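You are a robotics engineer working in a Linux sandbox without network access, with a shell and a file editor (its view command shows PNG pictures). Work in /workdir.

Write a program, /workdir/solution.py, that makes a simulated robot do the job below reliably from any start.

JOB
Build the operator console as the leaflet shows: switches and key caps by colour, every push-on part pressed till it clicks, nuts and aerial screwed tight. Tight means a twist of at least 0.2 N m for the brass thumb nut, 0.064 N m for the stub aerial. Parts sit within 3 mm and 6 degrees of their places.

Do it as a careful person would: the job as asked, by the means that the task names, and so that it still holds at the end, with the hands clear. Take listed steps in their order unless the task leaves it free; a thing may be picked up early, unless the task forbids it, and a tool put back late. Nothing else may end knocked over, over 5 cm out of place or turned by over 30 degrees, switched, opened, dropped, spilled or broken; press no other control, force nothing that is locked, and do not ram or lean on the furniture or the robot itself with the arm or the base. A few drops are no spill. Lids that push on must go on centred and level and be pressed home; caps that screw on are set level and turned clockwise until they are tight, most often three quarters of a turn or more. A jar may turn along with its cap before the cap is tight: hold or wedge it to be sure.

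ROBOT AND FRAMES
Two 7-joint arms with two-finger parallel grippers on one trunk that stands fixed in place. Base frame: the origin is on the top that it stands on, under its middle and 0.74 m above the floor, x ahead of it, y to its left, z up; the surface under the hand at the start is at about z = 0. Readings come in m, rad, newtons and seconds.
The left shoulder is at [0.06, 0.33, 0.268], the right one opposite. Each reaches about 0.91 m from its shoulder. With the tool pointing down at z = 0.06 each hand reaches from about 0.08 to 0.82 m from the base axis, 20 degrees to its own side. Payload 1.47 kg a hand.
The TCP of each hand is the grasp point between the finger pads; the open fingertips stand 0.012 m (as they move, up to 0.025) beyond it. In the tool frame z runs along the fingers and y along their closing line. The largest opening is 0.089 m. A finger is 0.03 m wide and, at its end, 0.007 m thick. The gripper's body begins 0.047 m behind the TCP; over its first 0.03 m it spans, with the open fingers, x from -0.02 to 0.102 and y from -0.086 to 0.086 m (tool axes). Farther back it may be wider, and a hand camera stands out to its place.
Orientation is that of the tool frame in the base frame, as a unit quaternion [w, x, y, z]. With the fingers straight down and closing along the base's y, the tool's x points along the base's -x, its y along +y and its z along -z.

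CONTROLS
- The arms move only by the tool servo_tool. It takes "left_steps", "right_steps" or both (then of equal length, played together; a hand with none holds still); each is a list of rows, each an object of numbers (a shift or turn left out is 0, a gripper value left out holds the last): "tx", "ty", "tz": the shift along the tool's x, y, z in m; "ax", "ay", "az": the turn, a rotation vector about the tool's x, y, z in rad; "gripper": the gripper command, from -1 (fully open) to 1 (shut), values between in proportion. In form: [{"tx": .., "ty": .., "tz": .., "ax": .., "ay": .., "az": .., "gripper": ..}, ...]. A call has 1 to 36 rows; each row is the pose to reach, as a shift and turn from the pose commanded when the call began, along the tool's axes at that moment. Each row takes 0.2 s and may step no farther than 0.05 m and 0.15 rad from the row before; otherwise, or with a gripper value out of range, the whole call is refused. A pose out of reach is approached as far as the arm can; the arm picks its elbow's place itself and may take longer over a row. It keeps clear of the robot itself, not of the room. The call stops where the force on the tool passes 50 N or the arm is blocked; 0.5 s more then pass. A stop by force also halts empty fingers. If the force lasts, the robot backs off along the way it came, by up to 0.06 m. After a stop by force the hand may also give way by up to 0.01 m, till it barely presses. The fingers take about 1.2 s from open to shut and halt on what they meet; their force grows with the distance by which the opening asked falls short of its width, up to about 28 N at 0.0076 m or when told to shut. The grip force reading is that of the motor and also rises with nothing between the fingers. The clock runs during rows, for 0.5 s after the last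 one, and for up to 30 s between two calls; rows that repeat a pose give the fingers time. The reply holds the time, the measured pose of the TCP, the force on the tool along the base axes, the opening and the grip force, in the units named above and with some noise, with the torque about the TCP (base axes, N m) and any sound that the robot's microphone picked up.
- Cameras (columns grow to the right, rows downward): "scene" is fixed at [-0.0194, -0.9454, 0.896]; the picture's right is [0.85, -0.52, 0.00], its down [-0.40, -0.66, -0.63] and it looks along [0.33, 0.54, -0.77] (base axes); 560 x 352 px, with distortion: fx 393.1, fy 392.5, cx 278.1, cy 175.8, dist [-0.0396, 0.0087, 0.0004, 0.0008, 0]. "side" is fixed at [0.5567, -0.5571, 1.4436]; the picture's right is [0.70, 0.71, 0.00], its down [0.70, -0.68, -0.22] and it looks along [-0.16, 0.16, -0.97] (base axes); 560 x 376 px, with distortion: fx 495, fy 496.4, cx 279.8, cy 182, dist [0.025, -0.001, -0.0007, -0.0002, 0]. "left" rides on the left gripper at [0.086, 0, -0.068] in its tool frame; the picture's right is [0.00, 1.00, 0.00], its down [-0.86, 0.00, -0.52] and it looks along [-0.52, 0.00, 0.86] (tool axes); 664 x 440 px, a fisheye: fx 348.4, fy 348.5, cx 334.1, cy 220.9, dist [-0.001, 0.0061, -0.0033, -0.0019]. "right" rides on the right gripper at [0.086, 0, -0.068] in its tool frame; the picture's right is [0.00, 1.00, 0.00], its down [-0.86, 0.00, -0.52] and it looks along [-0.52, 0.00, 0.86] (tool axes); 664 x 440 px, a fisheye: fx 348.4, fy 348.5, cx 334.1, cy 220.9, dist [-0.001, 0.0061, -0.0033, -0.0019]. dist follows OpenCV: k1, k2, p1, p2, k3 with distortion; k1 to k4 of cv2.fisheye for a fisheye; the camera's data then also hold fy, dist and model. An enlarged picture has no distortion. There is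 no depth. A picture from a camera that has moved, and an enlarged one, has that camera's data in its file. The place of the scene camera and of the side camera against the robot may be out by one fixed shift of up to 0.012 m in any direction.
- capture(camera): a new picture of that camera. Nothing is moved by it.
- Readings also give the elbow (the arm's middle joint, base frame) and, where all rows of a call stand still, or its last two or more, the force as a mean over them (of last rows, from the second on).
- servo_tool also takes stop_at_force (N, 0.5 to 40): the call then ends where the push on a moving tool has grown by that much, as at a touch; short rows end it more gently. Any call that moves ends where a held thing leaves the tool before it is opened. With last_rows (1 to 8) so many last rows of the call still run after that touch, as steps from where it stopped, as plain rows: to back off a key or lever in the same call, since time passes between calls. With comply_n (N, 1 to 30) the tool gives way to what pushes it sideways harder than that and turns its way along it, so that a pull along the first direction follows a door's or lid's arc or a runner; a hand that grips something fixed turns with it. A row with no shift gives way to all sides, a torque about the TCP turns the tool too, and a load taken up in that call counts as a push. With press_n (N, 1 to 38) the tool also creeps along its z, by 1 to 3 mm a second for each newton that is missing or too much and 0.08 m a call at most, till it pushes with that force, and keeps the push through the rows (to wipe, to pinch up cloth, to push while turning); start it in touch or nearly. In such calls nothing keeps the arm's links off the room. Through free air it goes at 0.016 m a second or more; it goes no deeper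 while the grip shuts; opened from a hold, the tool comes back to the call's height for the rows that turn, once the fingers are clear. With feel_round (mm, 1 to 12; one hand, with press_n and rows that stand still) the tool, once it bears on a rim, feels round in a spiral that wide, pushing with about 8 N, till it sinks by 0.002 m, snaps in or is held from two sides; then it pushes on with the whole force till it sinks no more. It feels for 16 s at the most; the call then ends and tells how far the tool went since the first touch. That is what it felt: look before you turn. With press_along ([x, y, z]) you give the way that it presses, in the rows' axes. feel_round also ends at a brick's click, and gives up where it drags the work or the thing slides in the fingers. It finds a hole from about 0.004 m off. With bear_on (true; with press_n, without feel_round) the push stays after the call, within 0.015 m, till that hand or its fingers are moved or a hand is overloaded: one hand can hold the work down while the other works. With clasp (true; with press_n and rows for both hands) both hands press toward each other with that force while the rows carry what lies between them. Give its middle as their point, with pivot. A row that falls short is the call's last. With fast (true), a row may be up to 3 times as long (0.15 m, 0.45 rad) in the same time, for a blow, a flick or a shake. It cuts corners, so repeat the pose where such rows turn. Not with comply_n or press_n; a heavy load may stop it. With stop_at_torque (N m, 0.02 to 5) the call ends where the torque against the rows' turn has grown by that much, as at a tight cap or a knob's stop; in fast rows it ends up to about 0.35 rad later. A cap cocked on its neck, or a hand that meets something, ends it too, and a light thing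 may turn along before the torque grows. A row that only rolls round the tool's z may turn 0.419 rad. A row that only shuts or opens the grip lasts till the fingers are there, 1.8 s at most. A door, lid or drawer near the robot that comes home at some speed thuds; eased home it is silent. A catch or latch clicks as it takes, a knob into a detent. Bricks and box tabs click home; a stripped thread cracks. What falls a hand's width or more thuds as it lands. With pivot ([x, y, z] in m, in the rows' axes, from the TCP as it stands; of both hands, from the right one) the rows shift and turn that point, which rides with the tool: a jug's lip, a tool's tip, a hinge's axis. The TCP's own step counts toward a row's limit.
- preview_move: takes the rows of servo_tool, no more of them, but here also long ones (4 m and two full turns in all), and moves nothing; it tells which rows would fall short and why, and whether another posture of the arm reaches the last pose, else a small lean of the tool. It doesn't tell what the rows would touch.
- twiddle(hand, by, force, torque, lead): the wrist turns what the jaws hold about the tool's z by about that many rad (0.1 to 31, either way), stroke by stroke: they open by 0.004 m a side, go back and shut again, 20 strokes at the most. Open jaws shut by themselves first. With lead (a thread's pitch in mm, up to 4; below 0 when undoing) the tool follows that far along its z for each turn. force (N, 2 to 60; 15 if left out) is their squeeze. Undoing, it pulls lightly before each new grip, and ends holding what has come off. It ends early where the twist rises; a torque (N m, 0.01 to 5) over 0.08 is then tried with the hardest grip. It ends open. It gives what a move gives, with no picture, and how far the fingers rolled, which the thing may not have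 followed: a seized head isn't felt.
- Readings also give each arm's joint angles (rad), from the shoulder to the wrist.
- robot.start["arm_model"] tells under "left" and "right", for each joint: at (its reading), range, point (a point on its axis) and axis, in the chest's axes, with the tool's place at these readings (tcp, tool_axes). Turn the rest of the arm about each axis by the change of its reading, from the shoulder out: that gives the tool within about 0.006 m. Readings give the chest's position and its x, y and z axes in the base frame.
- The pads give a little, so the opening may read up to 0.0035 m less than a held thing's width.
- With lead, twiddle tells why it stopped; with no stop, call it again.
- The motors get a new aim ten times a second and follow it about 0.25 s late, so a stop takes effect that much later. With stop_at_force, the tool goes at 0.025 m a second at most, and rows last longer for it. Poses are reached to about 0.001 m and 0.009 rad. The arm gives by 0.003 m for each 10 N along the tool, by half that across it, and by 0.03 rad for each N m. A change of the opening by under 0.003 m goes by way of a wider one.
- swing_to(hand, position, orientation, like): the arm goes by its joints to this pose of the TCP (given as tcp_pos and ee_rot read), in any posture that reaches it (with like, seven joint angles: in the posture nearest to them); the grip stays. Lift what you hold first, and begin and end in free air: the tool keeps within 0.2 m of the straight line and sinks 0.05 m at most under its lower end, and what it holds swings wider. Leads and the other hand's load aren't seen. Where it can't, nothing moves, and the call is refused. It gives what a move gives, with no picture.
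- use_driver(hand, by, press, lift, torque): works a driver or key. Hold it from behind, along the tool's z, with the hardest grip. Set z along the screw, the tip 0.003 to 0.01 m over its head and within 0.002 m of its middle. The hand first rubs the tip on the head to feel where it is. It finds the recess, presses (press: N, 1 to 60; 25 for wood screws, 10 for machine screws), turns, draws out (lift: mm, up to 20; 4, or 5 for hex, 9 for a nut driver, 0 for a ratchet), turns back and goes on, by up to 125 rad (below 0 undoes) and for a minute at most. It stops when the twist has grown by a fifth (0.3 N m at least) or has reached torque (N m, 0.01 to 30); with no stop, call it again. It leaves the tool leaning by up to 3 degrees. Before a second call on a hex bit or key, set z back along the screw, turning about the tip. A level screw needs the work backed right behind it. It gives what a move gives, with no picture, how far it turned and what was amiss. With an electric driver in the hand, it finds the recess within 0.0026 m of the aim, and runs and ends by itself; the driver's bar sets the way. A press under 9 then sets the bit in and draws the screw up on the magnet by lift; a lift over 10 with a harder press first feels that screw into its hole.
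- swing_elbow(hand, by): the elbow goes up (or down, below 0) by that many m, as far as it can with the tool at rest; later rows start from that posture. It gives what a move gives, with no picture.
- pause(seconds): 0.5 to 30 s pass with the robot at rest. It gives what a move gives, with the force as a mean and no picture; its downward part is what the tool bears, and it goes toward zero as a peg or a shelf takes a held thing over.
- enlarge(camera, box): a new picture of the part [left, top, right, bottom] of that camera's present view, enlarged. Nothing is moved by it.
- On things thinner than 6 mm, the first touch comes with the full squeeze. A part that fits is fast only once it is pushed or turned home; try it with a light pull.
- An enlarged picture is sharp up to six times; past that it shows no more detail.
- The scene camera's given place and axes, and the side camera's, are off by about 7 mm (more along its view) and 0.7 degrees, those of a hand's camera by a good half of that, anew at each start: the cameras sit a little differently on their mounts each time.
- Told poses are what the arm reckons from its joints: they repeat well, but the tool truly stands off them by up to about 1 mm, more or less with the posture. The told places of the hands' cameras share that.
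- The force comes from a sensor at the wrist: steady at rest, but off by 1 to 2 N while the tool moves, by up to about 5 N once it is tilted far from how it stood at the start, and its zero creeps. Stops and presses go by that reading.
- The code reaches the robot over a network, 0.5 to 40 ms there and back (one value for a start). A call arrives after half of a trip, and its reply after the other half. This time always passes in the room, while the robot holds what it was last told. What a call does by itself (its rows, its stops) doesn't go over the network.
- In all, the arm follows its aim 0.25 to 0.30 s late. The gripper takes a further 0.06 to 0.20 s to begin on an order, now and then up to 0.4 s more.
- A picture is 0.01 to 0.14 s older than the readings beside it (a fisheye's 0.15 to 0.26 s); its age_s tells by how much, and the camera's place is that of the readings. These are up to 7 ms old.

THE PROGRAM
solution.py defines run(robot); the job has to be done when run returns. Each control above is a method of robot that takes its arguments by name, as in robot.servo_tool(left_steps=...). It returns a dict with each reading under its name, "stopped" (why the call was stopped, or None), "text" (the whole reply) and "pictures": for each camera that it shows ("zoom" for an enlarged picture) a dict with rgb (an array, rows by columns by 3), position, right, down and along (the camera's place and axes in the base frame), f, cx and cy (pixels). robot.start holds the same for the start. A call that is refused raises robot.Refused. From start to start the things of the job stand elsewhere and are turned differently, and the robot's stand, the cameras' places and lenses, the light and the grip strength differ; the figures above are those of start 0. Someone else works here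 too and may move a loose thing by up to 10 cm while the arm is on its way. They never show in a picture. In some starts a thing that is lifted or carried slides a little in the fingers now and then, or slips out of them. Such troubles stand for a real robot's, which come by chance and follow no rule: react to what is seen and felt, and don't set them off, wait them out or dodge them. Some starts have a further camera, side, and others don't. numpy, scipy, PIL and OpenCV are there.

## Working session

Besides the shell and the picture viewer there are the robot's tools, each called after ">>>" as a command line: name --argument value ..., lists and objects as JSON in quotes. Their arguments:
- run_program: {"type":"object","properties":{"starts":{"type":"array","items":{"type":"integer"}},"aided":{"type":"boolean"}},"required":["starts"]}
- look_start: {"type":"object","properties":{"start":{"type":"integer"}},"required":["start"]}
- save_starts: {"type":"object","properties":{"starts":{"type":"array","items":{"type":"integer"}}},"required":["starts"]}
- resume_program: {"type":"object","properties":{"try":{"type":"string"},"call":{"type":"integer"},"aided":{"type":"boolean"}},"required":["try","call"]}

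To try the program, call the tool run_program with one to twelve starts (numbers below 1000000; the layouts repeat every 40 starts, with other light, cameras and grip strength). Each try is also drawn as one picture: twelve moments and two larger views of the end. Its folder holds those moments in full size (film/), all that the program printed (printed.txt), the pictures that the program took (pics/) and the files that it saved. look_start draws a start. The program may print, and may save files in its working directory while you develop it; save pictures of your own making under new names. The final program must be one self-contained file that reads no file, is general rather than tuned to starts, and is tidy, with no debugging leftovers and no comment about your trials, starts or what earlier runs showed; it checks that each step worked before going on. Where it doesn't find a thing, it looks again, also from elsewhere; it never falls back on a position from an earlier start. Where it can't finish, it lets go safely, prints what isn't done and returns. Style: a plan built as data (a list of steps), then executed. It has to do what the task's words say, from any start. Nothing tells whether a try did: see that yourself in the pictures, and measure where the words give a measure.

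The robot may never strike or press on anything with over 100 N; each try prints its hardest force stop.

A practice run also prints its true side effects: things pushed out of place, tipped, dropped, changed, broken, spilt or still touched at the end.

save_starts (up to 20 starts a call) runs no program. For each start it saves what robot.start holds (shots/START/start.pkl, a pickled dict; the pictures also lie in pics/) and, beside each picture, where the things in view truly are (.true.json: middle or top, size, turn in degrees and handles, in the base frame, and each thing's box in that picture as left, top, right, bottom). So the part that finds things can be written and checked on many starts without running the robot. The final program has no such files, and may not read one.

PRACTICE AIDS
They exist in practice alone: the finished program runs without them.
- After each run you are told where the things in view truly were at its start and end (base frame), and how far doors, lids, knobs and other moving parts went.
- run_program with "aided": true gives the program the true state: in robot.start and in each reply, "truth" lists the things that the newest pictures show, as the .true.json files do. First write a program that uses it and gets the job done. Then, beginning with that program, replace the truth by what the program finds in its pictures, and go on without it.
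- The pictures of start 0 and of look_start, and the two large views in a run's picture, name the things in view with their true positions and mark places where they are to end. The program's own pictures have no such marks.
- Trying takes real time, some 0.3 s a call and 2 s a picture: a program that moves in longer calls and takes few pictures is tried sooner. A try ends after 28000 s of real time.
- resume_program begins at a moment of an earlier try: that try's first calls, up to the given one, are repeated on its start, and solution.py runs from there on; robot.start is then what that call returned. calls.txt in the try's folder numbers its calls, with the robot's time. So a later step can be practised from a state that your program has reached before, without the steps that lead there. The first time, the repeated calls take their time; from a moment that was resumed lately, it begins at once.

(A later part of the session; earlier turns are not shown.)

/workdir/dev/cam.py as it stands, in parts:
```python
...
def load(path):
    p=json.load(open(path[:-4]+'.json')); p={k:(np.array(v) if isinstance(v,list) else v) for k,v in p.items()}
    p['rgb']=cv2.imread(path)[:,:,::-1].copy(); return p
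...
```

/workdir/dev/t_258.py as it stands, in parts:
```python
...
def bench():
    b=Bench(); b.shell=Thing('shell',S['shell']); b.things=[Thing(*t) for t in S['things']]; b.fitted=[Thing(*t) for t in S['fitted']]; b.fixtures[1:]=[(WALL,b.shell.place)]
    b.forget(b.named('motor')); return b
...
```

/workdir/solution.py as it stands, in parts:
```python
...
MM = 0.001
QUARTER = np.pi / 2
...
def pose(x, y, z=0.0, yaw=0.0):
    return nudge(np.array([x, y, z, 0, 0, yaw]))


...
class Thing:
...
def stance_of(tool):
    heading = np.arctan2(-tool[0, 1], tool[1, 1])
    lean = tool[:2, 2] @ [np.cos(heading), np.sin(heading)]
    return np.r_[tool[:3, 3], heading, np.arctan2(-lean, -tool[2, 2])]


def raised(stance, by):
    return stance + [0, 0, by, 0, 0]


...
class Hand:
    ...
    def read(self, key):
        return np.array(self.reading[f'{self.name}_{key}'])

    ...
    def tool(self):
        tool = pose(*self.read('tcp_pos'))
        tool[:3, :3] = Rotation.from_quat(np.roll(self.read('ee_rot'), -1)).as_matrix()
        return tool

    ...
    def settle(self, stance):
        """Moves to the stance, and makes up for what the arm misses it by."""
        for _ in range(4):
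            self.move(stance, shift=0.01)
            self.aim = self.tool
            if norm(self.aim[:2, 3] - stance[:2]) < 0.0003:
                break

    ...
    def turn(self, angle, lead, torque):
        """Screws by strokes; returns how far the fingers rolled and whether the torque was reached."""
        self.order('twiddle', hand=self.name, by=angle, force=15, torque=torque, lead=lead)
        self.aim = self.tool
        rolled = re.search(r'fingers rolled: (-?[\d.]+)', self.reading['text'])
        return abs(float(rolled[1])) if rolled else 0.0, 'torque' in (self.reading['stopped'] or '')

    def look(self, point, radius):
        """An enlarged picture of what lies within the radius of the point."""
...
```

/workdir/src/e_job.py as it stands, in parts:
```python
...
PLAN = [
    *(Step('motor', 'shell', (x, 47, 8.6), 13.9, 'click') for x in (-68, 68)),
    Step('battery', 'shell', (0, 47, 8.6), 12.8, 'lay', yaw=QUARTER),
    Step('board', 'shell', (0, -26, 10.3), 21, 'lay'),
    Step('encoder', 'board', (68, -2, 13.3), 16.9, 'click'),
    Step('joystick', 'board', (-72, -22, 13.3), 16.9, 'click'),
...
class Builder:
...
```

>>> run_program --starts '[268,270,274,275,276,277,278,279,240,241,245,253]' --aided false

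```text
start 268: the program ran to its end; ended at 1363 s after 812 calls; force stops 0; side effects: none; picture: runs/040_start268/film.png
truly, at the start (base frame, m): battery pack middle [0.425, 0.202, 0.01], turned 168.0 degrees; circuit board middle [0.178, -0.551, 0.009], turned -72.0 degrees; face plate middle [0.231, 0.123, 0.009], turned -98.0 degrees; rumble motor middle [0.497, -0.207, 0.011], turned -69.0 degrees; brass thumb nut middle [0.61, 0.123, 0.008], turned 140.0 degrees; rumble motor middle [0.405, 0.071, 0.011], turned -13.0 degrees; brass thumb nut middle [0.479, 0.11, 0.008], turned -107.0 degrees; joystick module middle [0.469, 0.028, 0.018], turned 43.0 degrees; joystick grip middle [0.337, -0.585, 0.019], turned -114.0 degrees; encoder module middle [0.484, -0.663, 0.017], turned 57.0 degrees; speed knob middle [0.437, -0.677, 0.008], turned -25.0 degrees; green key switch middle [0.365, -0.376, 0.016], turned -109.0 degrees; green key cap middle [0.504, -0.35, 0.007], turned -80.0 degrees; yellow key switch middle [0.321, -0.427, 0.016], turned -101.0 degrees; yellow key cap middle [0.503, -0.471, 0.007], turned -12.0 degrees; blue key switch middle [0.448, -0.554, 0.016], turned -156.0 degrees
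truly, at the end (base frame, m): battery pack middle [0.383, -0.214, 0.018], turned 90.0 degrees; circuit board middle [0.309, -0.213, 0.019], turned -90.0 degrees; face plate middle [0.336, -0.213, 0.04], turned -90.0 degrees; rumble motor middle [0.382, -0.146, 0.019], turned -114.0 degrees; brass thumb nut middle [0.365, -0.102, 0.042], turned 80.0 degrees; rumble motor middle [0.382, -0.282, 0.019], turned -59.0 degrees; brass thumb nut middle [0.365, -0.326, 0.042], turned -172.0 degrees; joystick module middle [0.313, -0.141, 0.031], turned 0.0 degrees; joystick grip middle [0.313, -0.141, 0.057], turned -40.0 degrees; encoder module middle [0.333, -0.281, 0.03], turned -179.0 degrees; speed knob middle [0.333, -0.281, 0.045], turned -3.0 degrees; green key switch middle [0.291, -0.187, 0.029], turned -90.0 degrees; green key cap middle [0.291, -0.187, 0.044], turned -14.0 degrees; yellow key switch middle [0.291, -0.217, 0.029], turned 0.0 degrees; yellow key cap middle [0.291, -0.217, 0.044], turned 123.0 degrees; blue key switch middle [0.291, -0.247, 0.029], turned -90.0 degrees
The console is built.

start 270: the program ran to its end; ended at 1390 s after 785 calls; force stops 0; side effects: none; picture: runs/040_start270/film.png
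truly, at the start (base frame, m): battery pack middle [0.487, 0.088, 0.01], turned 110.0 degrees; circuit board middle [0.157, -0.515, 0.009], turned -175.0 degrees; face plate middle [0.23, 0.02, 0.009], turned 142.0 degrees; rumble motor middle [0.532, -0.085, 0.011], turned -46.0 degrees; brass thumb nut middle [0.57, 0.018, 0.008], turned 54.0 degrees; rumble motor middle [0.188, -0.288, 0.011], turned -98.0 degrees; brass thumb nut middle [0.612, -0.081, 0.008], turned 136.0 degrees; joystick module middle [0.485, -0.272, 0.018], turned 64.0 degrees; joystick grip middle [0.343, -0.799, 0.019], turned -62.0 degrees; encoder module middle [0.222, -0.758, 0.017], turned 144.0 degrees; speed knob middle [0.492, -0.7, 0.008], turned -131.0 degrees; green key switch middle [0.384, -0.595, 0.016], turned -127.0 degrees; green key cap middle [0.344, -0.546, 0.007], turned -95.0 degrees; yellow key switch middle [0.383, -0.5, 0.016], turned -10.0 degrees; yellow key cap middle [0.4, -0.657, 0.007], turned -163.0 degrees; blue key switch middle [0.282, -0.647, 0.016], turned -85.0 degrees
truly, at the end (base frame, m): battery pack middle [0.382, -0.314, 0.018], turned 90.0 degrees; circuit board middle [0.309, -0.315, 0.019], turned -90.0 degrees; face plate middle [0.334, -0.314, 0.04], turned -90.0 degrees; rumble motor middle [0.382, -0.382, 0.019], turned -91.0 degrees; brass thumb nut middle [0.365, -0.426, 0.042], turned 3.0 degrees; rumble motor middle [0.381, -0.246, 0.019], turned -166.0 degrees; brass thumb nut middle [0.364, -0.202, 0.042], turned 122.0 degrees; joystick module middle [0.313, -0.243, 0.031], turned 0.0 degrees; joystick grip middle [0.313, -0.243, 0.057], turned 14.0 degrees; encoder module middle [0.332, -0.383, 0.03], turned -90.0 degrees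; speed knob middle [0.332, -0.383, 0.045], turned -86.0 degrees; green key switch middle [0.291, -0.289, 0.029], turned 180.0 degrees; green key cap middle [0.291, -0.289, 0.044], turned 41.0 degrees; yellow key switch middle [0.291, -0.319, 0.029], turned 90.0 degrees; yellow key cap middle [0.291, -0.319, 0.044], turned -50.0 degrees; blue key switch middle [0.291, -0.349, 0.029], turned -90.0 degrees
The console is built.

start 274: the program ran to its end; ended at 1476 s after 873 calls; force stops 0; side effects: none; picture: runs/040_start274/film.png
truly, at the start (base frame, m): battery pack middle [0.42, -0.136, 0.01], turned -45.0 degrees; circuit board middle [0.282, -0.667, 0.009], turned -93.0 degrees; face plate middle [0.155, -0.159, 0.009], turned 176.0 degrees; rumble motor middle [0.493, -0.277, 0.011], turned -25.0 degrees; brass thumb nut middle [0.489, -0.149, 0.008], turned 166.0 degrees; rumble motor middle [0.492, -0.447, 0.011], turned -151.0 degrees; brass thumb nut middle [0.362, -0.202, 0.008], turned 150.0 degrees; joystick module middle [0.54, -0.011, 0.018], turned 155.0 degrees; joystick grip middle [0.542, -0.606, 0.019], turned 111.0 degrees; encoder module middle [0.68, -0.599, 0.017], turned 67.0 degrees; speed knob middle [0.392, -0.694, 0.008], turned 110.0 degrees; green key switch middle [0.358, -0.776, 0.016], turned -118.0 degrees; green key cap middle [0.486, -0.714, 0.007], turned 153.0 degrees; yellow key switch middle [0.391, -0.598, 0.016], turned -134.0 degrees; yellow key cap middle [0.573, -0.753, 0.007], turned 120.0 degrees; blue key switch middle [0.409, -0.886, 0.016], turned 29.0 degrees
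truly, at the end (base frame, m): battery pack middle [0.383, -0.415, 0.018], turned -90.0 degrees; circuit board middle [0.31, -0.416, 0.019], turned -90.0 degrees; face plate middle [0.336, -0.416, 0.04], turned -90.0 degrees; rumble motor middle [0.383, -0.483, 0.019], turned 20.0 degrees; brass thumb nut middle [0.365, -0.303, 0.042], turned 101.0 degrees; rumble motor middle [0.382, -0.347, 0.019], turned -84.0 degrees; brass thumb nut middle [0.366, -0.527, 0.042], turned 42.0 degrees; joystick module middle [0.314, -0.344, 0.031], turned -180.0 degrees; joystick grip middle [0.314, -0.344, 0.057], turned 111.0 degrees; encoder module middle [0.334, -0.484, 0.03], turned 1.0 degrees; speed knob middle [0.334, -0.484, 0.045], turned 170.0 degrees; green key switch middle [0.292, -0.39, 0.029], turned 90.0 degrees; green key cap middle [0.292, -0.39, 0.044], turned 108.0 degrees; yellow key switch middle [0.292, -0.42, 0.029], turned 180.0 degrees; yellow key cap middle [0.292, -0.42, 0.044], turned 75.0 degrees; blue key switch middle [0.292, -0.45, 0.029], turned 0.0 degrees
plate: the plate has slid in the fingers
plate: the fingers did not close on the plate
plate: the plate is no longer where it was
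aerial: the aerial is no longer where it was
The console is built.

start 275: the program ran to its end; ended at 1429 s after 810 calls; force stops 0; side effects: none; picture: runs/040_start275/film.png
truly, at the start (base frame, m): battery pack middle [0.649, -0.144, 0.01], turned 179.0 degrees; circuit board middle [0.095, -0.526, 0.009], turned 132.0 degrees; face plate middle [0.258, -0.106, 0.009], turned -112.0 degrees; rumble motor middle [0.59, -0.153, 0.011], turned 31.0 degrees; brass thumb nut middle [0.424, -0.085, 0.008], turned -57.0 degrees; rumble motor middle [0.479, -0.415, 0.011], turned 144.0 degrees; brass thumb nut middle [0.444, -0.227, 0.008], turned -151.0 degrees; joystick module middle [0.505, -0.271, 0.018], turned 83.0 degrees; joystick grip middle [0.595, -0.732, 0.019], turned 125.0 degrees; encoder module middle [0.324, -0.575, 0.017], turned 97.0 degrees; speed knob middle [0.486, -0.507, 0.008], turned -87.0 degrees; green key switch middle [0.366, -0.693, 0.016], turned 72.0 degrees; green key cap middle [0.478, -0.657, 0.007], turned -75.0 degrees; yellow key switch middle [0.279, -0.638, 0.016], turned -11.0 degrees; yellow key cap middle [0.315, -0.745, 0.007], turned -145.0 degrees; blue key switch middle [0.41, -0.813, 0.016], turned -87.0 degrees
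truly, at the end (base frame, m): battery pack middle [0.382, -0.415, 0.018], turned -90.0 degrees; circuit board middle [0.308, -0.416, 0.019], turned -90.0 degrees; face plate middle [0.334, -0.416, 0.04], turned -90.0 degrees; rumble motor middle [0.382, -0.483, 0.019], turned -126.0 degrees; brass thumb nut middle [0.365, -0.527, 0.042], turned -127.0 degrees; rumble motor middle [0.381, -0.347, 0.019], turned 167.0 degrees; brass thumb nut middle [0.364, -0.303, 0.042], turned 172.0 degrees; joystick module middle [0.312, -0.344, 0.031], turned 0.0 degrees; joystick grip middle [0.312, -0.344, 0.057], turned 170.0 degrees; encoder module middle [0.332, -0.484, 0.03], turned -180.0 degrees; speed knob middle [0.332, -0.484, 0.045], turned -116.0 degrees; green key switch middle [0.29, -0.39, 0.029], turned 0.0 degrees; green key cap middle [0.29, -0.39, 0.044], turned -143.0 degrees; yellow key switch middle [0.29, -0.42, 0.029], turned 0.0 degrees; yellow key cap middle [0.29, -0.42, 0.044], turned -122.0 degrees; blue key switch middle [0.29, -0.45, 0.029], turned -90.0 degrees
The console is built.

start 276: the program ran to its end; ended at 1467 s after 861 calls; force stops 0; side effects: none; picture: runs/040_start276/film.png
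truly, at the start (base frame, m): battery pack middle [0.516, 0.116, 0.01], turned -5.0 degrees; circuit board middle [0.211, -0.447, 0.009], turned 56.0 degrees; face plate middle [0.218, 0.169, 0.009], turned -79.0 degrees; rumble motor middle [0.459, 0.213, 0.011], turned 156.0 degrees; brass thumb nut middle [0.446, 0.149, 0.008], turned -162.0 degrees; rumble motor middle [0.498, 0.062, 0.011], turned -92.0 degrees; brass thumb nut middle [0.5, -0.075, 0.008], turned -78.0 degrees; joystick module middle [0.202, -0.104, 0.018], turned 99.0 degrees; joystick grip middle [0.383, -0.628, 0.019], turned -109.0 degrees; encoder module middle [0.485, -0.335, 0.017], turned -37.0 degrees; speed knob middle [0.573, -0.58, 0.008], turned -23.0 degrees; green key switch middle [0.459, -0.42, 0.016], turned -35.0 degrees; green key cap middle [0.418, -0.394, 0.007], turned -32.0 degrees; yellow key switch middle [0.361, -0.322, 0.016], turned -153.0 degrees; yellow key cap middle [0.384, -0.494, 0.007], turned -110.0 degrees; blue key switch middle [0.287, -0.593, 0.016], turned -60.0 degrees
truly, at the end (base frame, m): battery pack middle [0.383, -0.165, 0.018], turned 90.0 degrees; circuit board middle [0.309, -0.164, 0.019], turned -90.0 degrees; face plate middle [0.335, -0.164, 0.04], turned -90.0 degrees; rumble motor middle [0.381, -0.096, 0.019], turned 149.0 degrees; brass thumb nut middle [0.364, -0.053, 0.042], turned 116.0 degrees; rumble motor middle [0.382, -0.232, 0.019], turned -99.0 degrees; brass thumb nut middle [0.365, -0.277, 0.042], turned -144.0 degrees; joystick module middle [0.313, -0.092, 0.031], turned 1.0 degrees; joystick grip middle [0.313, -0.092, 0.057], turned -12.0 degrees; encoder module middle [0.333, -0.232, 0.03], turned -1.0 degrees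; speed knob middle [0.333, -0.232, 0.045], turned 30.0 degrees; green key switch middle [0.291, -0.139, 0.029], turned 90.0 degrees; green key cap middle [0.291, -0.139, 0.044], turned 104.0 degrees; yellow key switch middle [0.291, -0.169, 0.029], turned 0.0 degrees; yellow key cap middle [0.291, -0.169, 0.044], turned 3.0 degrees; blue key switch middle [0.291, -0.199, 0.029], turned -90.0 degrees
motor: the fingers did not close on the motor
motor: the motor is no longer where it was
plate: the plate has slid in the fingers
The console is built.

start 277: the program ran to its end; ended at 1577 s after 899 calls; force stops 0; side effects: none; picture: runs/040_start277/film.png
truly, at the start (base frame, m): battery pack middle [0.424, 0.053, 0.01], turned -24.0 degrees; circuit board middle [0.113, -0.502, 0.009], turned 53.0 degrees; face plate middle [0.269, 0.12, 0.009], turned 95.0 degrees; rumble motor middle [0.515, -0.291, 0.011], turned 21.0 degrees; brass thumb nut middle [0.533, 0.062, 0.008], turned -171.0 degrees; rumble motor middle [0.101, -0.16, 0.011], turned -70.0 degrees; brass thumb nut middle [0.433, -0.007, 0.008], turned -88.0 degrees; joystick module middle [0.495, -0.068, 0.018], turned -124.0 degrees; joystick grip middle [0.464, -0.601, 0.019], turned 137.0 degrees; encoder module middle [0.27, -0.451, 0.017], turned 32.0 degrees; speed knob middle [0.409, -0.675, 0.008], turned -169.0 degrees; green key switch middle [0.332, -0.41, 0.016], turned -74.0 degrees; green key cap middle [0.479, -0.488, 0.007], turned 65.0 degrees; yellow key switch middle [0.468, -0.329, 0.016], turned -64.0 degrees; yellow key cap middle [0.312, -0.547, 0.007], turned 88.0 degrees; blue key switch middle [0.296, -0.601, 0.016], turned -99.0 degrees
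truly, at the end (base frame, m): battery pack middle [0.382, -0.214, 0.018], turned -90.0 degrees; face plate middle [0.334, -0.214, 0.04], turned -90.0 degrees; rumble motor middle [0.381, -0.147, 0.019], turned 65.0 degrees; brass thumb nut middle [0.364, -0.103, 0.042], turned 154.0 degrees; brass thumb nut middle [0.364, -0.327, 0.042], turned -167.0 degrees; joystick module middle [0.312, -0.142, 0.031], turned 179.0 degrees; joystick grip middle [0.312, -0.142, 0.057], turned -148.0 degrees; encoder module middle [0.331, -0.282, 0.03], turned 0.0 degrees; speed knob middle [0.331, -0.282, 0.045], turned -125.0 degrees; green key switch middle [0.29, -0.188, 0.029], turned 0.0 degrees; green key cap middle [0.29, -0.188, 0.044], turned 154.0 degrees; yellow key switch middle [0.29, -0.218, 0.029], turned 0.0 degrees; yellow key cap middle [0.29, -0.218, 0.044], turned -137.0 degrees; blue key switch middle [0.29, -0.248, 0.029], turned 0.0 degrees; blue key cap middle [0.29, -0.248, 0.044], turned 58.0 degrees; red key switch middle [0.289, -0.278, 0.029], turned 0.0 degrees
joystick: the joystick is no longer where it was
The console is built.

start 278: the program ran to its end; ended at 1445 s after 799 calls; force stops 0; side effects: none; picture: runs/040_start278/film.png
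truly, at the start (base frame, m): battery pack middle [0.472, 0.073, 0.01], turned -171.0 degrees; circuit board middle [0.189, -0.452, 0.009], turned 3.0 degrees; face plate middle [0.211, 0.076, 0.009], turned -152.0 degrees; rumble motor middle [0.483, -0.122, 0.011], turned -4.0 degrees; brass thumb nut middle [0.611, 0.054, 0.008], turned -107.0 degrees; rumble motor middle [0.517, 0.235, 0.011], turned -9.0 degrees; brass thumb nut middle [0.435, -0.05, 0.008], turned -100.0 degrees; joystick module middle [0.503, -0.189, 0.018], turned -89.0 degrees; joystick grip middle [0.521, -0.618, 0.019], turned 18.0 degrees; encoder module middle [0.314, -0.381, 0.017], turned -174.0 degrees; speed knob middle [0.451, -0.697, 0.008], turned -69.0 degrees; green key switch middle [0.327, -0.425, 0.016], turned -150.0 degrees; green key cap middle [0.512, -0.459, 0.007], turned -5.0 degrees; yellow key switch middle [0.465, -0.364, 0.016], turned -87.0 degrees; yellow key cap middle [0.391, -0.592, 0.007], turned -142.0 degrees; blue key switch middle [0.32, -0.547, 0.016], turned -70.0 degrees
truly, at the end (base frame, m): battery pack middle [0.382, -0.216, 0.018], turned -90.0 degrees; circuit board middle [0.308, -0.216, 0.019], turned -90.0 degrees; face plate middle [0.333, -0.215, 0.04], turned -90.0 degrees; rumble motor middle [0.381, -0.147, 0.019], turned 19.0 degrees; brass thumb nut middle [0.364, -0.327, 0.042], turned 165.0 degrees; rumble motor middle [0.381, -0.283, 0.019], turned 15.0 degrees; brass thumb nut middle [0.364, -0.103, 0.042], turned -129.0 degrees; joystick module middle [0.313, -0.144, 0.031], turned 179.0 degrees; joystick grip middle [0.313, -0.144, 0.057], turned 93.0 degrees; encoder module middle [0.332, -0.284, 0.03], turned -91.0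 degrees; speed knob middle [0.332, -0.284, 0.045], turned -24.0 degrees; green key switch middle [0.29, -0.19, 0.029], turned -90.0 degrees; green key cap middle [0.29, -0.19, 0.044], turned 175.0 degrees; yellow key switch middle [0.29, -0.22, 0.029], turned 0.0 degrees; yellow key cap middle [0.29, -0.22, 0.044], turned -29.0 degrees; blue key switch middle [0.29, -0.25, 0.029], turned 90.0 degrees
The console is built.

start 279: the program ran to its end; ended at 1405 s after 821 calls; force stops 0; side effects: none; picture: runs/040_start279/film.png
truly, at the start (base frame, m): battery pack middle [0.481, 0.443, 0.01], turned -5.0 degrees; circuit board middle [0.218, -0.332, 0.009], turned 64.0 degrees; face plate middle [0.321, 0.325, 0.009], turned -91.0 degrees; rumble motor middle [0.168, 0.158, 0.011], turned -60.0 degrees; brass thumb nut middle [0.478, 0.319, 0.008], turned 36.0 degrees; rumble motor middle [0.491, 0.086, 0.011], turned 115.0 degrees; brass thumb nut middle [0.498, 0.265, 0.008], turned -104.0 degrees; joystick module middle [0.517, 0.156, 0.018], turned 10.0 degrees; joystick grip middle [0.493, -0.498, 0.019], turned 74.0 degrees; encoder module middle [0.408, -0.455, 0.017], turned 172.0 degrees; speed knob middle [0.495, -0.289, 0.008], turned -77.0 degrees; green key switch middle [0.267, -0.191, 0.016], turned -153.0 degrees; green key cap middle [0.342, -0.237, 0.007], turned -139.0 degrees; yellow key switch middle [0.464, -0.043, 0.016], turned -156.0 degrees; yellow key cap middle [0.442, -0.359, 0.007], turned -66.0 degrees; blue key switch middle [0.332, -0.379, 0.016], turned 115.0 degrees
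truly, at the end (base frame, m): battery pack middle [0.383, -0.015, 0.018], turned -90.0 degrees; circuit board middle [0.308, -0.014, 0.019], turned -90.0 degrees; face plate middle [0.335, -0.015, 0.04], turned -90.0 degrees; rumble motor middle [0.382, 0.053, 0.019], turned -15.0 degrees; brass thumb nut middle [0.365, -0.127, 0.042], turned -64.0 degrees; rumble motor middle [0.382, -0.083, 0.019], turned 137.0 degrees; brass thumb nut middle [0.365, 0.097, 0.042], turned -132.0 degrees; joystick module middle [0.312, 0.058, 0.031], turned 0.0 degrees; joystick grip middle [0.312, 0.058, 0.057], turned 157.0 degrees; encoder module middle [0.332, -0.082, 0.03], turned 179.0 degrees; speed knob middle [0.332, -0.082, 0.045], turned -24.0 degrees; green key switch middle [0.29, 0.012, 0.029], turned -90.0 degrees; green key cap middle [0.29, 0.012, 0.044], turned -72.0 degrees; yellow key switch middle [0.29, -0.018, 0.029], turned -90.0 degrees; yellow key cap middle [0.29, -0.018, 0.044], turned 23.0 degrees; blue key switch middle [0.29, -0.048, 0.029], turned 90.0 degrees
The console is built.

start 240: the program ran to its end; ended at 1592 s after 882 calls; force stops 0; side effects: none; picture: runs/040_start240/film.png
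truly, at the start (base frame, m): battery pack middle [0.507, -0.023, 0.01], turned -110.0 degrees; circuit board middle [0.275, -0.595, 0.009], turned -92.0 degrees; face plate middle [0.212, -0.014, 0.009], turned -23.0 degrees; rumble motor middle [0.421, -0.129, 0.011], turned -118.0 degrees; brass thumb nut middle [0.526, 0.077, 0.008], turned -148.0 degrees; rumble motor middle [0.486, -0.37, 0.011], turned 29.0 degrees; brass thumb nut middle [0.486, -0.212, 0.008], turned -103.0 degrees; joystick module middle [0.487, -0.096, 0.018], turned -63.0 degrees; joystick grip middle [0.15, -0.621, 0.019], turned 28.0 degrees; encoder module middle [0.351, -0.78, 0.017], turned -2.0 degrees; speed knob middle [0.381, -0.717, 0.008], turned 0.0 degrees; green key switch middle [0.349, -0.598, 0.016], turned -100.0 degrees; green key cap middle [0.376, -0.48, 0.007], turned -55.0 degrees; yellow key switch middle [0.415, -0.506, 0.016], turned -87.0 degrees; yellow key cap middle [0.523, -0.603, 0.007], turned -67.0 degrees; blue key switch middle [0.445, -0.604, 0.016], turned -102.0 degrees
truly, at the end (base frame, m): battery pack middle [0.383, -0.316, 0.018], turned -90.0 degrees; circuit board middle [0.309, -0.315, 0.019], turned -90.0 degrees; face plate middle [0.336, -0.315, 0.04], turned -90.0 degrees; rumble motor middle [0.383, -0.247, 0.019], turned -141.0 degrees; brass thumb nut middle [0.365, -0.427, 0.042], turned 59.0 degrees; rumble motor middle [0.382, -0.383, 0.019], turned 97.0 degrees; brass thumb nut middle [0.366, -0.203, 0.042], turned -62.0 degrees; joystick module middle [0.313, -0.243, 0.031], turned -90.0 degrees; joystick grip middle [0.313, -0.243, 0.057], turned 103.0 degrees; encoder module middle [0.333, -0.383, 0.03], turned 89.0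 degrees; speed knob middle [0.333, -0.383, 0.045], turned 37.0 degrees; green key switch middle [0.291, -0.289, 0.029], turned -91.0 degrees; green key cap middle [0.291, -0.289, 0.044], turned 125.0 degrees; yellow key switch middle [0.291, -0.319, 0.029], turned 179.0 degrees; yellow key cap middle [0.291, -0.319, 0.044], turned 22.0 degrees; blue key switch middle [0.291, -0.349, 0.029], turned 179.0 degrees
plate: the plate has slid in the fingers
plate: the plate is no longer where it was
blue cap: the blue cap is no longer where it was
The console is built.

start 241: the program ran to its end; ended at 1468 s after 817 calls; force stops 0; side effects: none; picture: runs/040_start241/film.png
truly, at the start (base frame, m): battery pack middle [0.66, 0.031, 0.01], turned 15.0 degrees; circuit board middle [0.129, -0.471, 0.009], turned -175.0 degrees; face plate middle [0.16, 0.023, 0.009], turned 81.0 degrees; rumble motor middle [0.362, 0.033, 0.011], turned 126.0 degrees; brass thumb nut middle [0.541, -0.016, 0.008], turned 171.0 degrees; rumble motor middle [0.479, -0.356, 0.011], turned 45.0 degrees; brass thumb nut middle [0.398, -0.06, 0.008], turned -148.0 degrees; joystick module middle [0.172, -0.25, 0.018], turned -154.0 degrees; joystick grip middle [0.319, -0.628, 0.019], turned -94.0 degrees; encoder module middle [0.399, -0.652, 0.017], turned -4.0 degrees; speed knob middle [0.516, -0.798, 0.008], turned 167.0 degrees; green key switch middle [0.283, -0.573, 0.016], turned 83.0 degrees; green key cap middle [0.364, -0.613, 0.007], turned -108.0 degrees; yellow key switch middle [0.35, -0.511, 0.016], turned -60.0 degrees; yellow key cap middle [0.559, -0.608, 0.007], turned -86.0 degrees; blue key switch middle [0.341, -0.564, 0.016], turned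 162.0 degrees
truly, at the end (base frame, m): battery pack middle [0.383, -0.314, 0.018], turned 90.0 degrees; circuit board middle [0.31, -0.314, 0.019], turned -90.0 degrees; face plate middle [0.336, -0.313, 0.04], turned -90.0 degrees; rumble motor middle [0.382, -0.382, 0.019], turned 81.0 degrees; brass thumb nut middle [0.365, -0.426, 0.042], turned 74.0 degrees; rumble motor middle [0.382, -0.246, 0.019], turned -158.0 degrees; brass thumb nut middle [0.365, -0.202, 0.042], turned 178.0 degrees; joystick module middle [0.314, -0.242, 0.031], turned 180.0 degrees; joystick grip middle [0.314, -0.242, 0.057], turned -41.0 degrees; encoder module middle [0.334, -0.381, 0.03], turned 90.0 degrees; speed knob middle [0.334, -0.381, 0.045], turned -165.0 degrees; green key switch middle [0.292, -0.288, 0.029], turned -180.0 degrees; green key cap middle [0.292, -0.288, 0.044], turned -18.0 degrees; yellow key switch middle [0.292, -0.318, 0.029], turned 91.0 degrees; yellow key cap middle [0.292, -0.318, 0.044], turned 4.0 degrees; blue key switch middle [0.292, -0.348, 0.029], turned 0.0 degrees
The console is built.

start 245: the program ran to its end; ended at 1703 s after 1037 calls; force stops 0; side effects: none; picture: runs/040_start245/film.png
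truly, at the start (base frame, m): battery pack middle [0.46, -0.032, 0.01], turned 88.0 degrees; circuit board middle [0.09, -0.538, 0.009], turned 112.0 degrees; face plate middle [0.234, 0.019, 0.009], turned -170.0 degrees; rumble motor middle [0.397, 0.174, 0.011], turned 61.0 degrees; brass thumb nut middle [0.632, -0.048, 0.008], turned 180.0 degrees; rumble motor middle [0.553, -0.031, 0.011], turned -177.0 degrees; brass thumb nut middle [0.521, 0.051, 0.008], turned -92.0 degrees; joystick module middle [0.412, 0.054, 0.018], turned 138.0 degrees; joystick grip middle [0.5, -0.606, 0.019], turned 72.0 degrees; encoder module middle [0.292, -0.733, 0.017], turned -5.0 degrees; speed knob middle [0.354, -0.7, 0.008], turned 33.0 degrees; green key switch middle [0.189, -0.471, 0.016], turned 99.0 degrees; green key cap middle [0.312, -0.511, 0.007], turned -86.0 degrees; yellow key switch middle [0.365, -0.454, 0.016], turned -127.0 degrees; yellow key cap middle [0.296, -0.691, 0.007], turned -176.0 degrees; blue key switch middle [0.227, -0.522, 0.016], turned 96.0 degrees
truly, at the end (base frame, m): battery pack middle [0.332, -0.265, 0.018], turned 90.0 degrees; circuit board middle [0.259, -0.264, 0.019], turned -90.0 degrees; face plate middle [0.285, -0.264, 0.04], turned -90.0 degrees; rumble motor middle [0.332, -0.333, 0.019], turned -29.0 degrees; brass thumb nut middle [0.315, -0.153, 0.042], turned 143.0 degrees; rumble motor middle [0.332, -0.197, 0.019], turned -145.0 degrees; brass thumb nut middle [0.315, -0.377, 0.042], turned -51.0 degrees; joystick module middle [0.263, -0.192, 0.031], turned 91.0 degrees; joystick grip middle [0.263, -0.192, 0.057], turned 146.0 degrees; encoder module middle [0.283, -0.332, 0.03], turned 89.0 degrees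; speed knob middle [0.283, -0.332, 0.045], turned 77.0 degrees; green key switch middle [0.241, -0.238, 0.029], turned -90.0 degrees; green key cap middle [0.241, -0.238, 0.044], turned 48.0 degrees; yellow key switch middle [0.241, -0.268, 0.029], turned 180.0 degrees; yellow key cap middle [0.241, -0.268, 0.044], turned -42.0 degrees; blue key switch middle [0.241, -0.298, 0.029], turned 180.0 degrees
nut: the nut is no longer where it was
The console is built.

start 253: the program ran to its end; ended at 1677 s after 776 calls; force stops 0; side effects: oc nut1 is still touched; picture: runs/040_start253/film.png
truly, at the start (base frame, m): battery pack middle [0.362, 0.222, 0.01], turned 93.0 degrees; circuit board middle [0.193, -0.474, 0.009], turned 69.0 degrees; face plate middle [0.166, 0.11, 0.009], turned 101.0 degrees; rumble motor middle [0.446, -0.018, 0.011], turned 162.0 degrees; brass thumb nut middle [0.576, 0.064, 0.008], turned -161.0 degrees; rumble motor middle [0.392, -0.034, 0.011], turned -105.0 degrees; brass thumb nut middle [0.389, 0.02, 0.008], turned -91.0 degrees; joystick module middle [0.499, -0.073, 0.018], turned -54.0 degrees; joystick grip middle [0.463, -0.661, 0.019], turned -150.0 degrees; encoder module middle [0.515, -0.542, 0.017], turned 156.0 degrees; speed knob middle [0.298, -0.638, 0.008], turned 151.0 degrees; green key switch middle [0.344, -0.477, 0.016], turned -72.0 degrees; green key cap middle [0.516, -0.486, 0.007], turned 133.0 degrees; yellow key switch middle [0.33, -0.416, 0.016], turned 59.0 degrees; yellow key cap middle [0.401, -0.558, 0.007], turned 7.0 degrees; blue key switch middle [0.338, -0.512, 0.016], turned 50.0 degrees
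truly, at the end (base frame, m): battery pack middle [0.448, -0.152, 0.018], turned 79.0 degrees; circuit board middle [0.377, -0.137, 0.019], turned -101.0 degrees; face plate middle [0.401, -0.142, 0.04], turned -101.0 degrees; rumble motor middle [0.434, -0.217, 0.019], turned 105.0 degrees; brass thumb nut middle [0.453, -0.038, 0.045], turned -102.0 degrees; rumble motor middle [0.461, -0.084, 0.019], turned -71.0 degrees; brass thumb nut middle [0.453, -0.04, 0.067], turned 132.0 degrees; joystick module middle [0.395, -0.067, 0.031], turned -102.0 degrees; joystick grip middle [0.463, -0.661, 0.019], turned -150.0 degrees; encoder module middle [0.387, -0.208, 0.03], turned 168.0 degrees; speed knob middle [0.298, -0.638, 0.008], turned 151.0 degrees; green key switch middle [0.364, -0.108, 0.029], turned -11.0 degrees; green key cap middle [0.516, -0.486, 0.007], turned 133.0 degrees; yellow key switch middle [0.358, -0.137, 0.029], turned 169.0 degrees; yellow key cap middle [0.401, -0.558, 0.007], turned 7.0 degrees; blue key switch middle [0.352, -0.166, 0.029], turned 79.0 degrees
nut: the right hand was stopped on its way
nut: the nut is no longer where it was
nut: the right hand was stopped on its way
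nut: the nut is no longer where it was
nut: the fingers met something beside the nut
nut: the fingers met something beside the nut
nut: the shell is no longer where it was
nut: the right hand was stopped on its way
nut: the right hand was stopped on its way
nut: the right hand was stopped on its way
nut: the right hand was stopped on its way
nut: the right hand was stopped on its way
Stopped: the nut could not be fitted. Not fitted: nut, nut, red cap, blue cap, yellow cap, green cap, knob, grip, aerial.
While withdrawing: the right hand was stopped on its way
```

View /workdir/runs/040_start253/film.png

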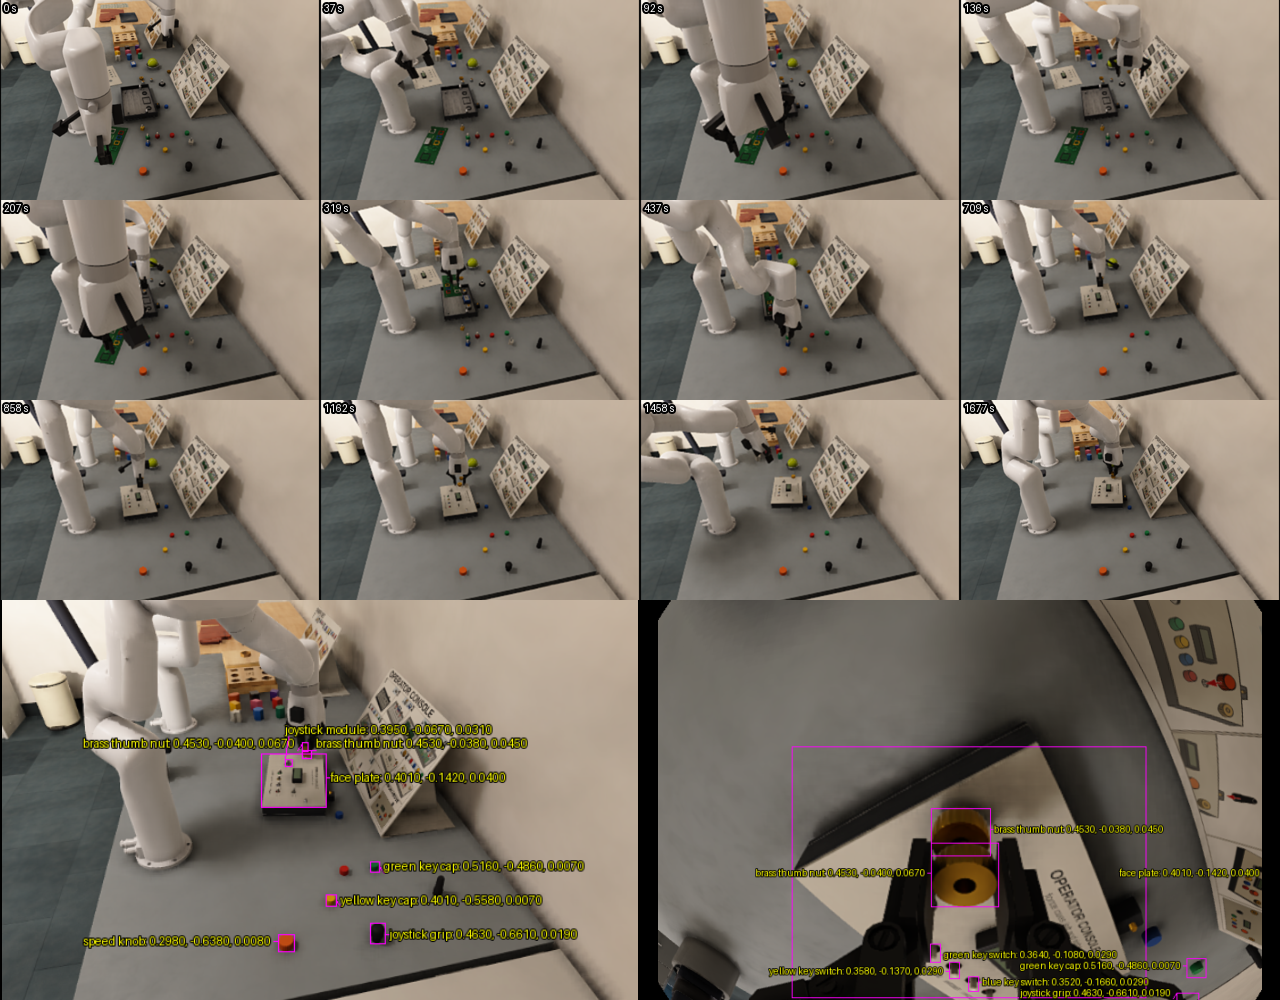

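```bash
cd /workdir; cp solution.py tmp/final_040.py; grep -n twiddle runs/040_start253/calls.txt | head -20; n=$(grep -n twiddle runs/040_start253/calls.txt | head -1 | cut -d: -f1); awk -v n=${n:-520} 'NR>=n-32' runs/040_start253/calls.txt | awk '{printf "%s:%s:%s ", $1,int($2),substr($4,1,4)}' | cut -c1-4200; echo; ls runs/040_start253/pics | grep png | tail -42 | tr '\n' ' '
```

```text
499:499 667.0 s twiddle
501:501 709.2 s twiddle
506:506 754.2 s twiddle
511:511 800.5 s twiddle
513:513 858.4 s twiddle
519:519 945.9 s twiddle
521:521 993.8 s twiddle
523:523 1041.2 s twiddle
528:528 1092.0 s twiddle
531:531 1161.6 s twiddle
532:532 1229.3 s twiddle
533:533 1302.3 s twiddle
467:589:enla 468:590:serv 469:591:serv 470:592:serv 471:592:prev 472:596:serv 473:597:serv 474:600:serv 475:601:serv 476:602:swin 477:603:paus 478:603:enla 479:605:serv 480:606:serv 481:608:serv 482:610:serv 483:611:paus 484:611:enla 485:612:serv 486:612:prev 487:616:serv 488:617:serv 489:618:paus 490:618:enla 491:619:serv 492:620:serv 493:621:serv 494:622:serv 495:623:serv 496:624:serv 497:626:serv 498:627:serv 499:667:twid 500:668:serv 501:709:twid 502:711:serv 503:711:serv 504:712:serv 505:713:serv 506:754:twid 507:755:serv 508:756:serv 509:757:serv 510:758:serv 511:800:twid 512:802:serv 513:858:twid 514:861:serv 515:863:serv 516:864:serv 517:865:serv 518:866:serv 519:945:twid 520:948:serv 521:993:twid 522:995:serv 523:1041:twid 524:1043:serv 525:1043:serv 526:1044:serv 527:1045:serv 528:1092:twid 529:1093:serv 530:1094:serv 531:1161:twid 532:1229:twid 533:1302:twid 534:1303:serv 535:1305:serv 536:1306:serv 537:1307:serv 538:1308:serv 539:1309:serv 540:1309:prev 541:1312:serv 542:1315:serv 543:1316:swin 544:1318:serv 545:1319:paus 546:1319:enla 547:1332:serv 548:1333:prev 549:1334:serv 550:1335:paus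 551:1335:enla 552:1338:serv 553:1340:serv 554:1342:serv 555:1343:serv 556:1344:serv 557:1345:serv 558:1345:prev 559:1347:serv 560:1348:serv 561:1348:prev 562:1349:serv 563:1350:serv 564:1350:prev 565:1351:serv 566:1352:serv 567:1354:serv 568:1355:serv 569:1356:serv 570:1356:prev 571:1357:serv 572:1358:serv 573:1360:serv 574:1360:prev 575:1362:serv 576:1363:serv 577:1365:serv 578:1365:serv 579:1365:prev 580:1368:serv 581:1369:serv 582:1370:serv 583:1370:prev 584:1372:serv 585:1374:serv 586:1375:paus 587:1375:enla 588:1389:prev 589:1392:serv 590:1394:serv 591:1396:swin 592:1396:prev 593:1400:serv 594:1402:serv 595:1403:paus 596:1403:enla 597:1416:prev 598:1420:serv 599:1420:prev 600:1424:serv 601:1425:paus 602:1425:enla 603:1440:prev 604:1441:serv 605:1442:serv 606:1443:paus 607:1443:enla 608:1457:prev 609:1461:serv 610:1461:prev 611:1464:serv 612:1465:serv 613:1468:serv 614:1469:paus 615:1470:enla 616:1484:serv 617:1484:prev 618:1487:serv 619:1488:paus 620:1488:enla 621:1489:prev 622:1492:serv 623:1495:serv 624:1496:paus 625:1496:enla 626:1498:serv 627:1499:serv 628:1500:serv 629:1501:serv 630:1503:serv 631:1505:serv 632:1507:serv 633:1507:serv 634:1507:prev 635:1510:serv 636:1511:serv 637:1514:serv 638:1515:serv 639:1516:swin 640:1519:swin 641:1520:serv 642:1520:prev 643:1523:serv 644:1524:serv 645:1527:serv 646:1528:serv 647:1529:paus 648:1529:enla 649:1531:serv 650:1532:serv 651:1533:serv 652:1535:serv 653:1537:serv 654:1537:prev 655:1539:serv 656:1540:paus 657:1540:enla 658:1542:serv 659:1543:serv 660:1544:serv 661:1545:serv 662:1546:serv 663:1549:serv 664:1550:serv 665:1551:paus 666:1551:enla 667:1553:serv 668:1553:serv 669:1554:prev 670:1556:serv 671:1557:serv 672:1558:paus 673:1558:enla 674:1560:serv 675:1560:prev 676:1561:serv 677:1564:serv 678:1567:serv 679:1568:serv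 680:1569:serv 681:1569:prev 682:1572:serv 683:1573:serv 684:1574:serv 685:1575:paus 686:1575:enla 687:1575:prev 688:1578:serv 689:1579:paus 690:1579:enla 691:1579:prev 692:1581:serv 693:1582:paus 694:1582:enla 695:1587:serv 696:1587:prev 697:1590:serv 698:1591:paus 699:1591:enla 700:1593:serv 701:1594:serv 702:1595:serv 703:1595:serv 704:1596:serv 705:1599:serv 706:1601:serv 707:1602:paus 708:1602:enla 709:1603:serv 710:1603:prev 711:1605:serv 712:1606:serv 713:1607:paus 714:1607:enla 715:1609:serv 716:1610:serv 717:1611:serv 718:1612:serv 719:1613:serv 720:1613:prev 721:1614:serv 722:1617:serv 723:1620:serv 724:1621:serv 725:1623:serv 726:1623:prev 727:1625:serv 728:1626:paus 729:1626:enla 730:1628:serv 731:1630:serv 732:1632:serv 733:1633:paus 734:1633:enla 735:1634:serv 736:1635:prev 737:1636:serv 738:1637:serv 739:1638:paus 740:1638:enla 741:1640:serv 742:1640:serv 743:1642:serv 744:1642:serv 745:1644:serv 746:1644:prev 747:1645:serv 748:1648:serv 749:1650:serv 750:1651:serv 751:1653:serv 752:1653:prev 753:1655:serv 754:1656:paus 755:1656:enla 756:1658:serv 757:1659:serv 758:1660:serv 759:1661:serv 760:1663:serv 761:1665:serv 762:1666:paus 763:1666:enla 764:1667:serv 765:1668:serv 766:1668:prev 767:1669:serv 768:1670:serv 769:1671:paus 770:1671:enla 

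415_zoom.png 420_zoom.png 427_zoom.png 435_zoom.png 441_zoom.png 448_zoom.png 456_zoom.png 467_zoom.png 476_zoom.png 483_zoom.png 491_zoom.png 498_zoom.png 501_zoom.png 512_zoom.png 524_zoom.png 530_zoom.png 536_zoom.png 602_zoom.png 607_zoom.png 644_zoom.png 653_zoom.png 659_zoom.png 664_zoom.png 673_zoom.png 678_zoom.png 683_zoom.png 706_zoom.png 716_zoom.png 725_zoom.png 732_zoom.png 745_zoom.png 749_zoom.png 753_zoom.png 758_zoom.png 767_zoom.png 773_zoom.png 789_zoom.png 794_zoom.png 800_zoom.png 815_zoom.png 823_zoom.png 830_zoom.png 
```

```bash
cd /workdir; python3 - <<'E'
import cv2,numpy as np,json
T=[]
for i in (512,524,530,536,602,607):
    f=f'runs/040_start253/pics/{i}_zoom'; t=cv2.resize(cv2.imread(f+'.png'),(420,420)); cv2.putText(t,str(i),(4,18),0,.6,(0,255,255),2); T.append(t); print(i,json.load(open(f+'.json'))['position'])
cv2.imwrite('tmp/n253.png',np.vstack([np.hstack(T[:3]),np.hstack(T[3:])]))
E
grep -n "def screw_on" -A32 src/e_job.py; grep -hE "turned|screw|undo" runs/037_start258/log.txt | cut -c1-220 | head -14
cat src/[a-z]_*.py > solution.py; cat >> solution.py <<'E'

def _run(robot):
    B = Builder(robot); h = B.hands[0]; step = PLAN[11]; h.span = h.opening
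    B.bench.shell = Thing('shell', pose(.335,-.215,0,-QUARTER))
    def show(tag): print(tag, (h.tool[:3,3]*1000).round(1), stance_of(h.tool)[3:].round(3), 'w', h.opening, 'F', h.read('ft_force'), 'T', h.read('ft_torque'), 'q', h.read('joint angles').round(2), [l for l in h.reading['text'].split('\n') if l and not l.startswith(('left_','right_','chest'))])
    show('start')
    stance = stance_of(h.tool); stance[2] = .0637; axis = stance.copy(); turned = 0
    for k in range(4):
        rolled, tight = h.turn(10, step.lead, 1.5 * step.torque); turned += rolled; show('turn')
        if tight: break
        h.settle(raised(axis, max(step.thread - turned / (2 * np.pi) * step.lead * MM, 0))); show('settle')
        h.look(np.r_[axis[:2], .045], .04)
E
```

```text
512 [0.3411, -0.3, 0.1639]
524 [0.5448, 0.1451, 0.1719]
530 [0.5426, 0.1456, 0.0987]
536 [0.4403, -0.0577, 0.1613]
602 [0.3749, -0.0778, 0.3593]
607 [0.425, -0.0403, 0.2072]
636:    def screw_on(self, hand, step, stance):
637-        """Turns the part till it is tight; one that binds too early is undone. Returns whether it is on."""
638-        load, axis, turned = hand.load, np.r_[hand.tool[:2, 3], stance[2:]], 0.0
639-        hand.load = None
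640-        for _ in range(9):
641-            rolled, tight = hand.turn(10, step.lead, 1.5 * step.torque)
642-            turned += rolled
643-            say('turn', hand, axis)
644-            if hand.opening < hand.span / 2:
645-                raise Loss(Thing(step.part, self.bench.shell.place @ step.place))
646-            if tight:
647-                break
648-            # The hand drifts a little with each stroke.
649-            hand.settle(raised(axis, max(step.thread - turned / (2 * np.pi) * step.lead * MM, 0)))
650-        if tight and turned > 0.7 * 2 * np.pi * step.turns:
651-            return True
652-        for _ in range(3):
653-            hand.turn(-min(turned + 2 * np.pi, 25), -step.lead, 3 * step.torque)
654-            say('undo', hand, axis)
655-            if hand.opening < hand.span + 0.002:
656-                break
657-        else:
658-            hand.set_jaws(0)
659-        hand.load = load
660-        return False
661-
662-    def fit(self, hand, step):
663-        """Fits the held part, taking aim afresh if it does not go on."""
664-        for _ in range(3):
665-            stance = self.line_up(hand, step)
666-            entered = self.lower(hand, step, stance)
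667-            if entered and step.fixing == 'click':
668-                return self.press_home(hand, step, stance)
[443/533] preview left hand would fall short: row 5, 6, 7 (row 5: the arm would meet the robot's body; short by 0.04 m and 0.209 rad; no clear posture reaches the last pose from here; it does with the tool turned by [0
[443/534] preview left hand would fall short: row 5, 6, 7 (row 5: the arm would meet the robot's body; short by 0.024 m and 0.122 rad; no clear posture reaches the last pose from here; it does with the tool turned by [
[443/534] preview left hand would fall short: row 5, 6, 7 (row 5: the arm would meet the robot's body; short by 0.051 m and 0.279 rad; no clear posture reaches the last pose from here; it does with the tool turned by [
```

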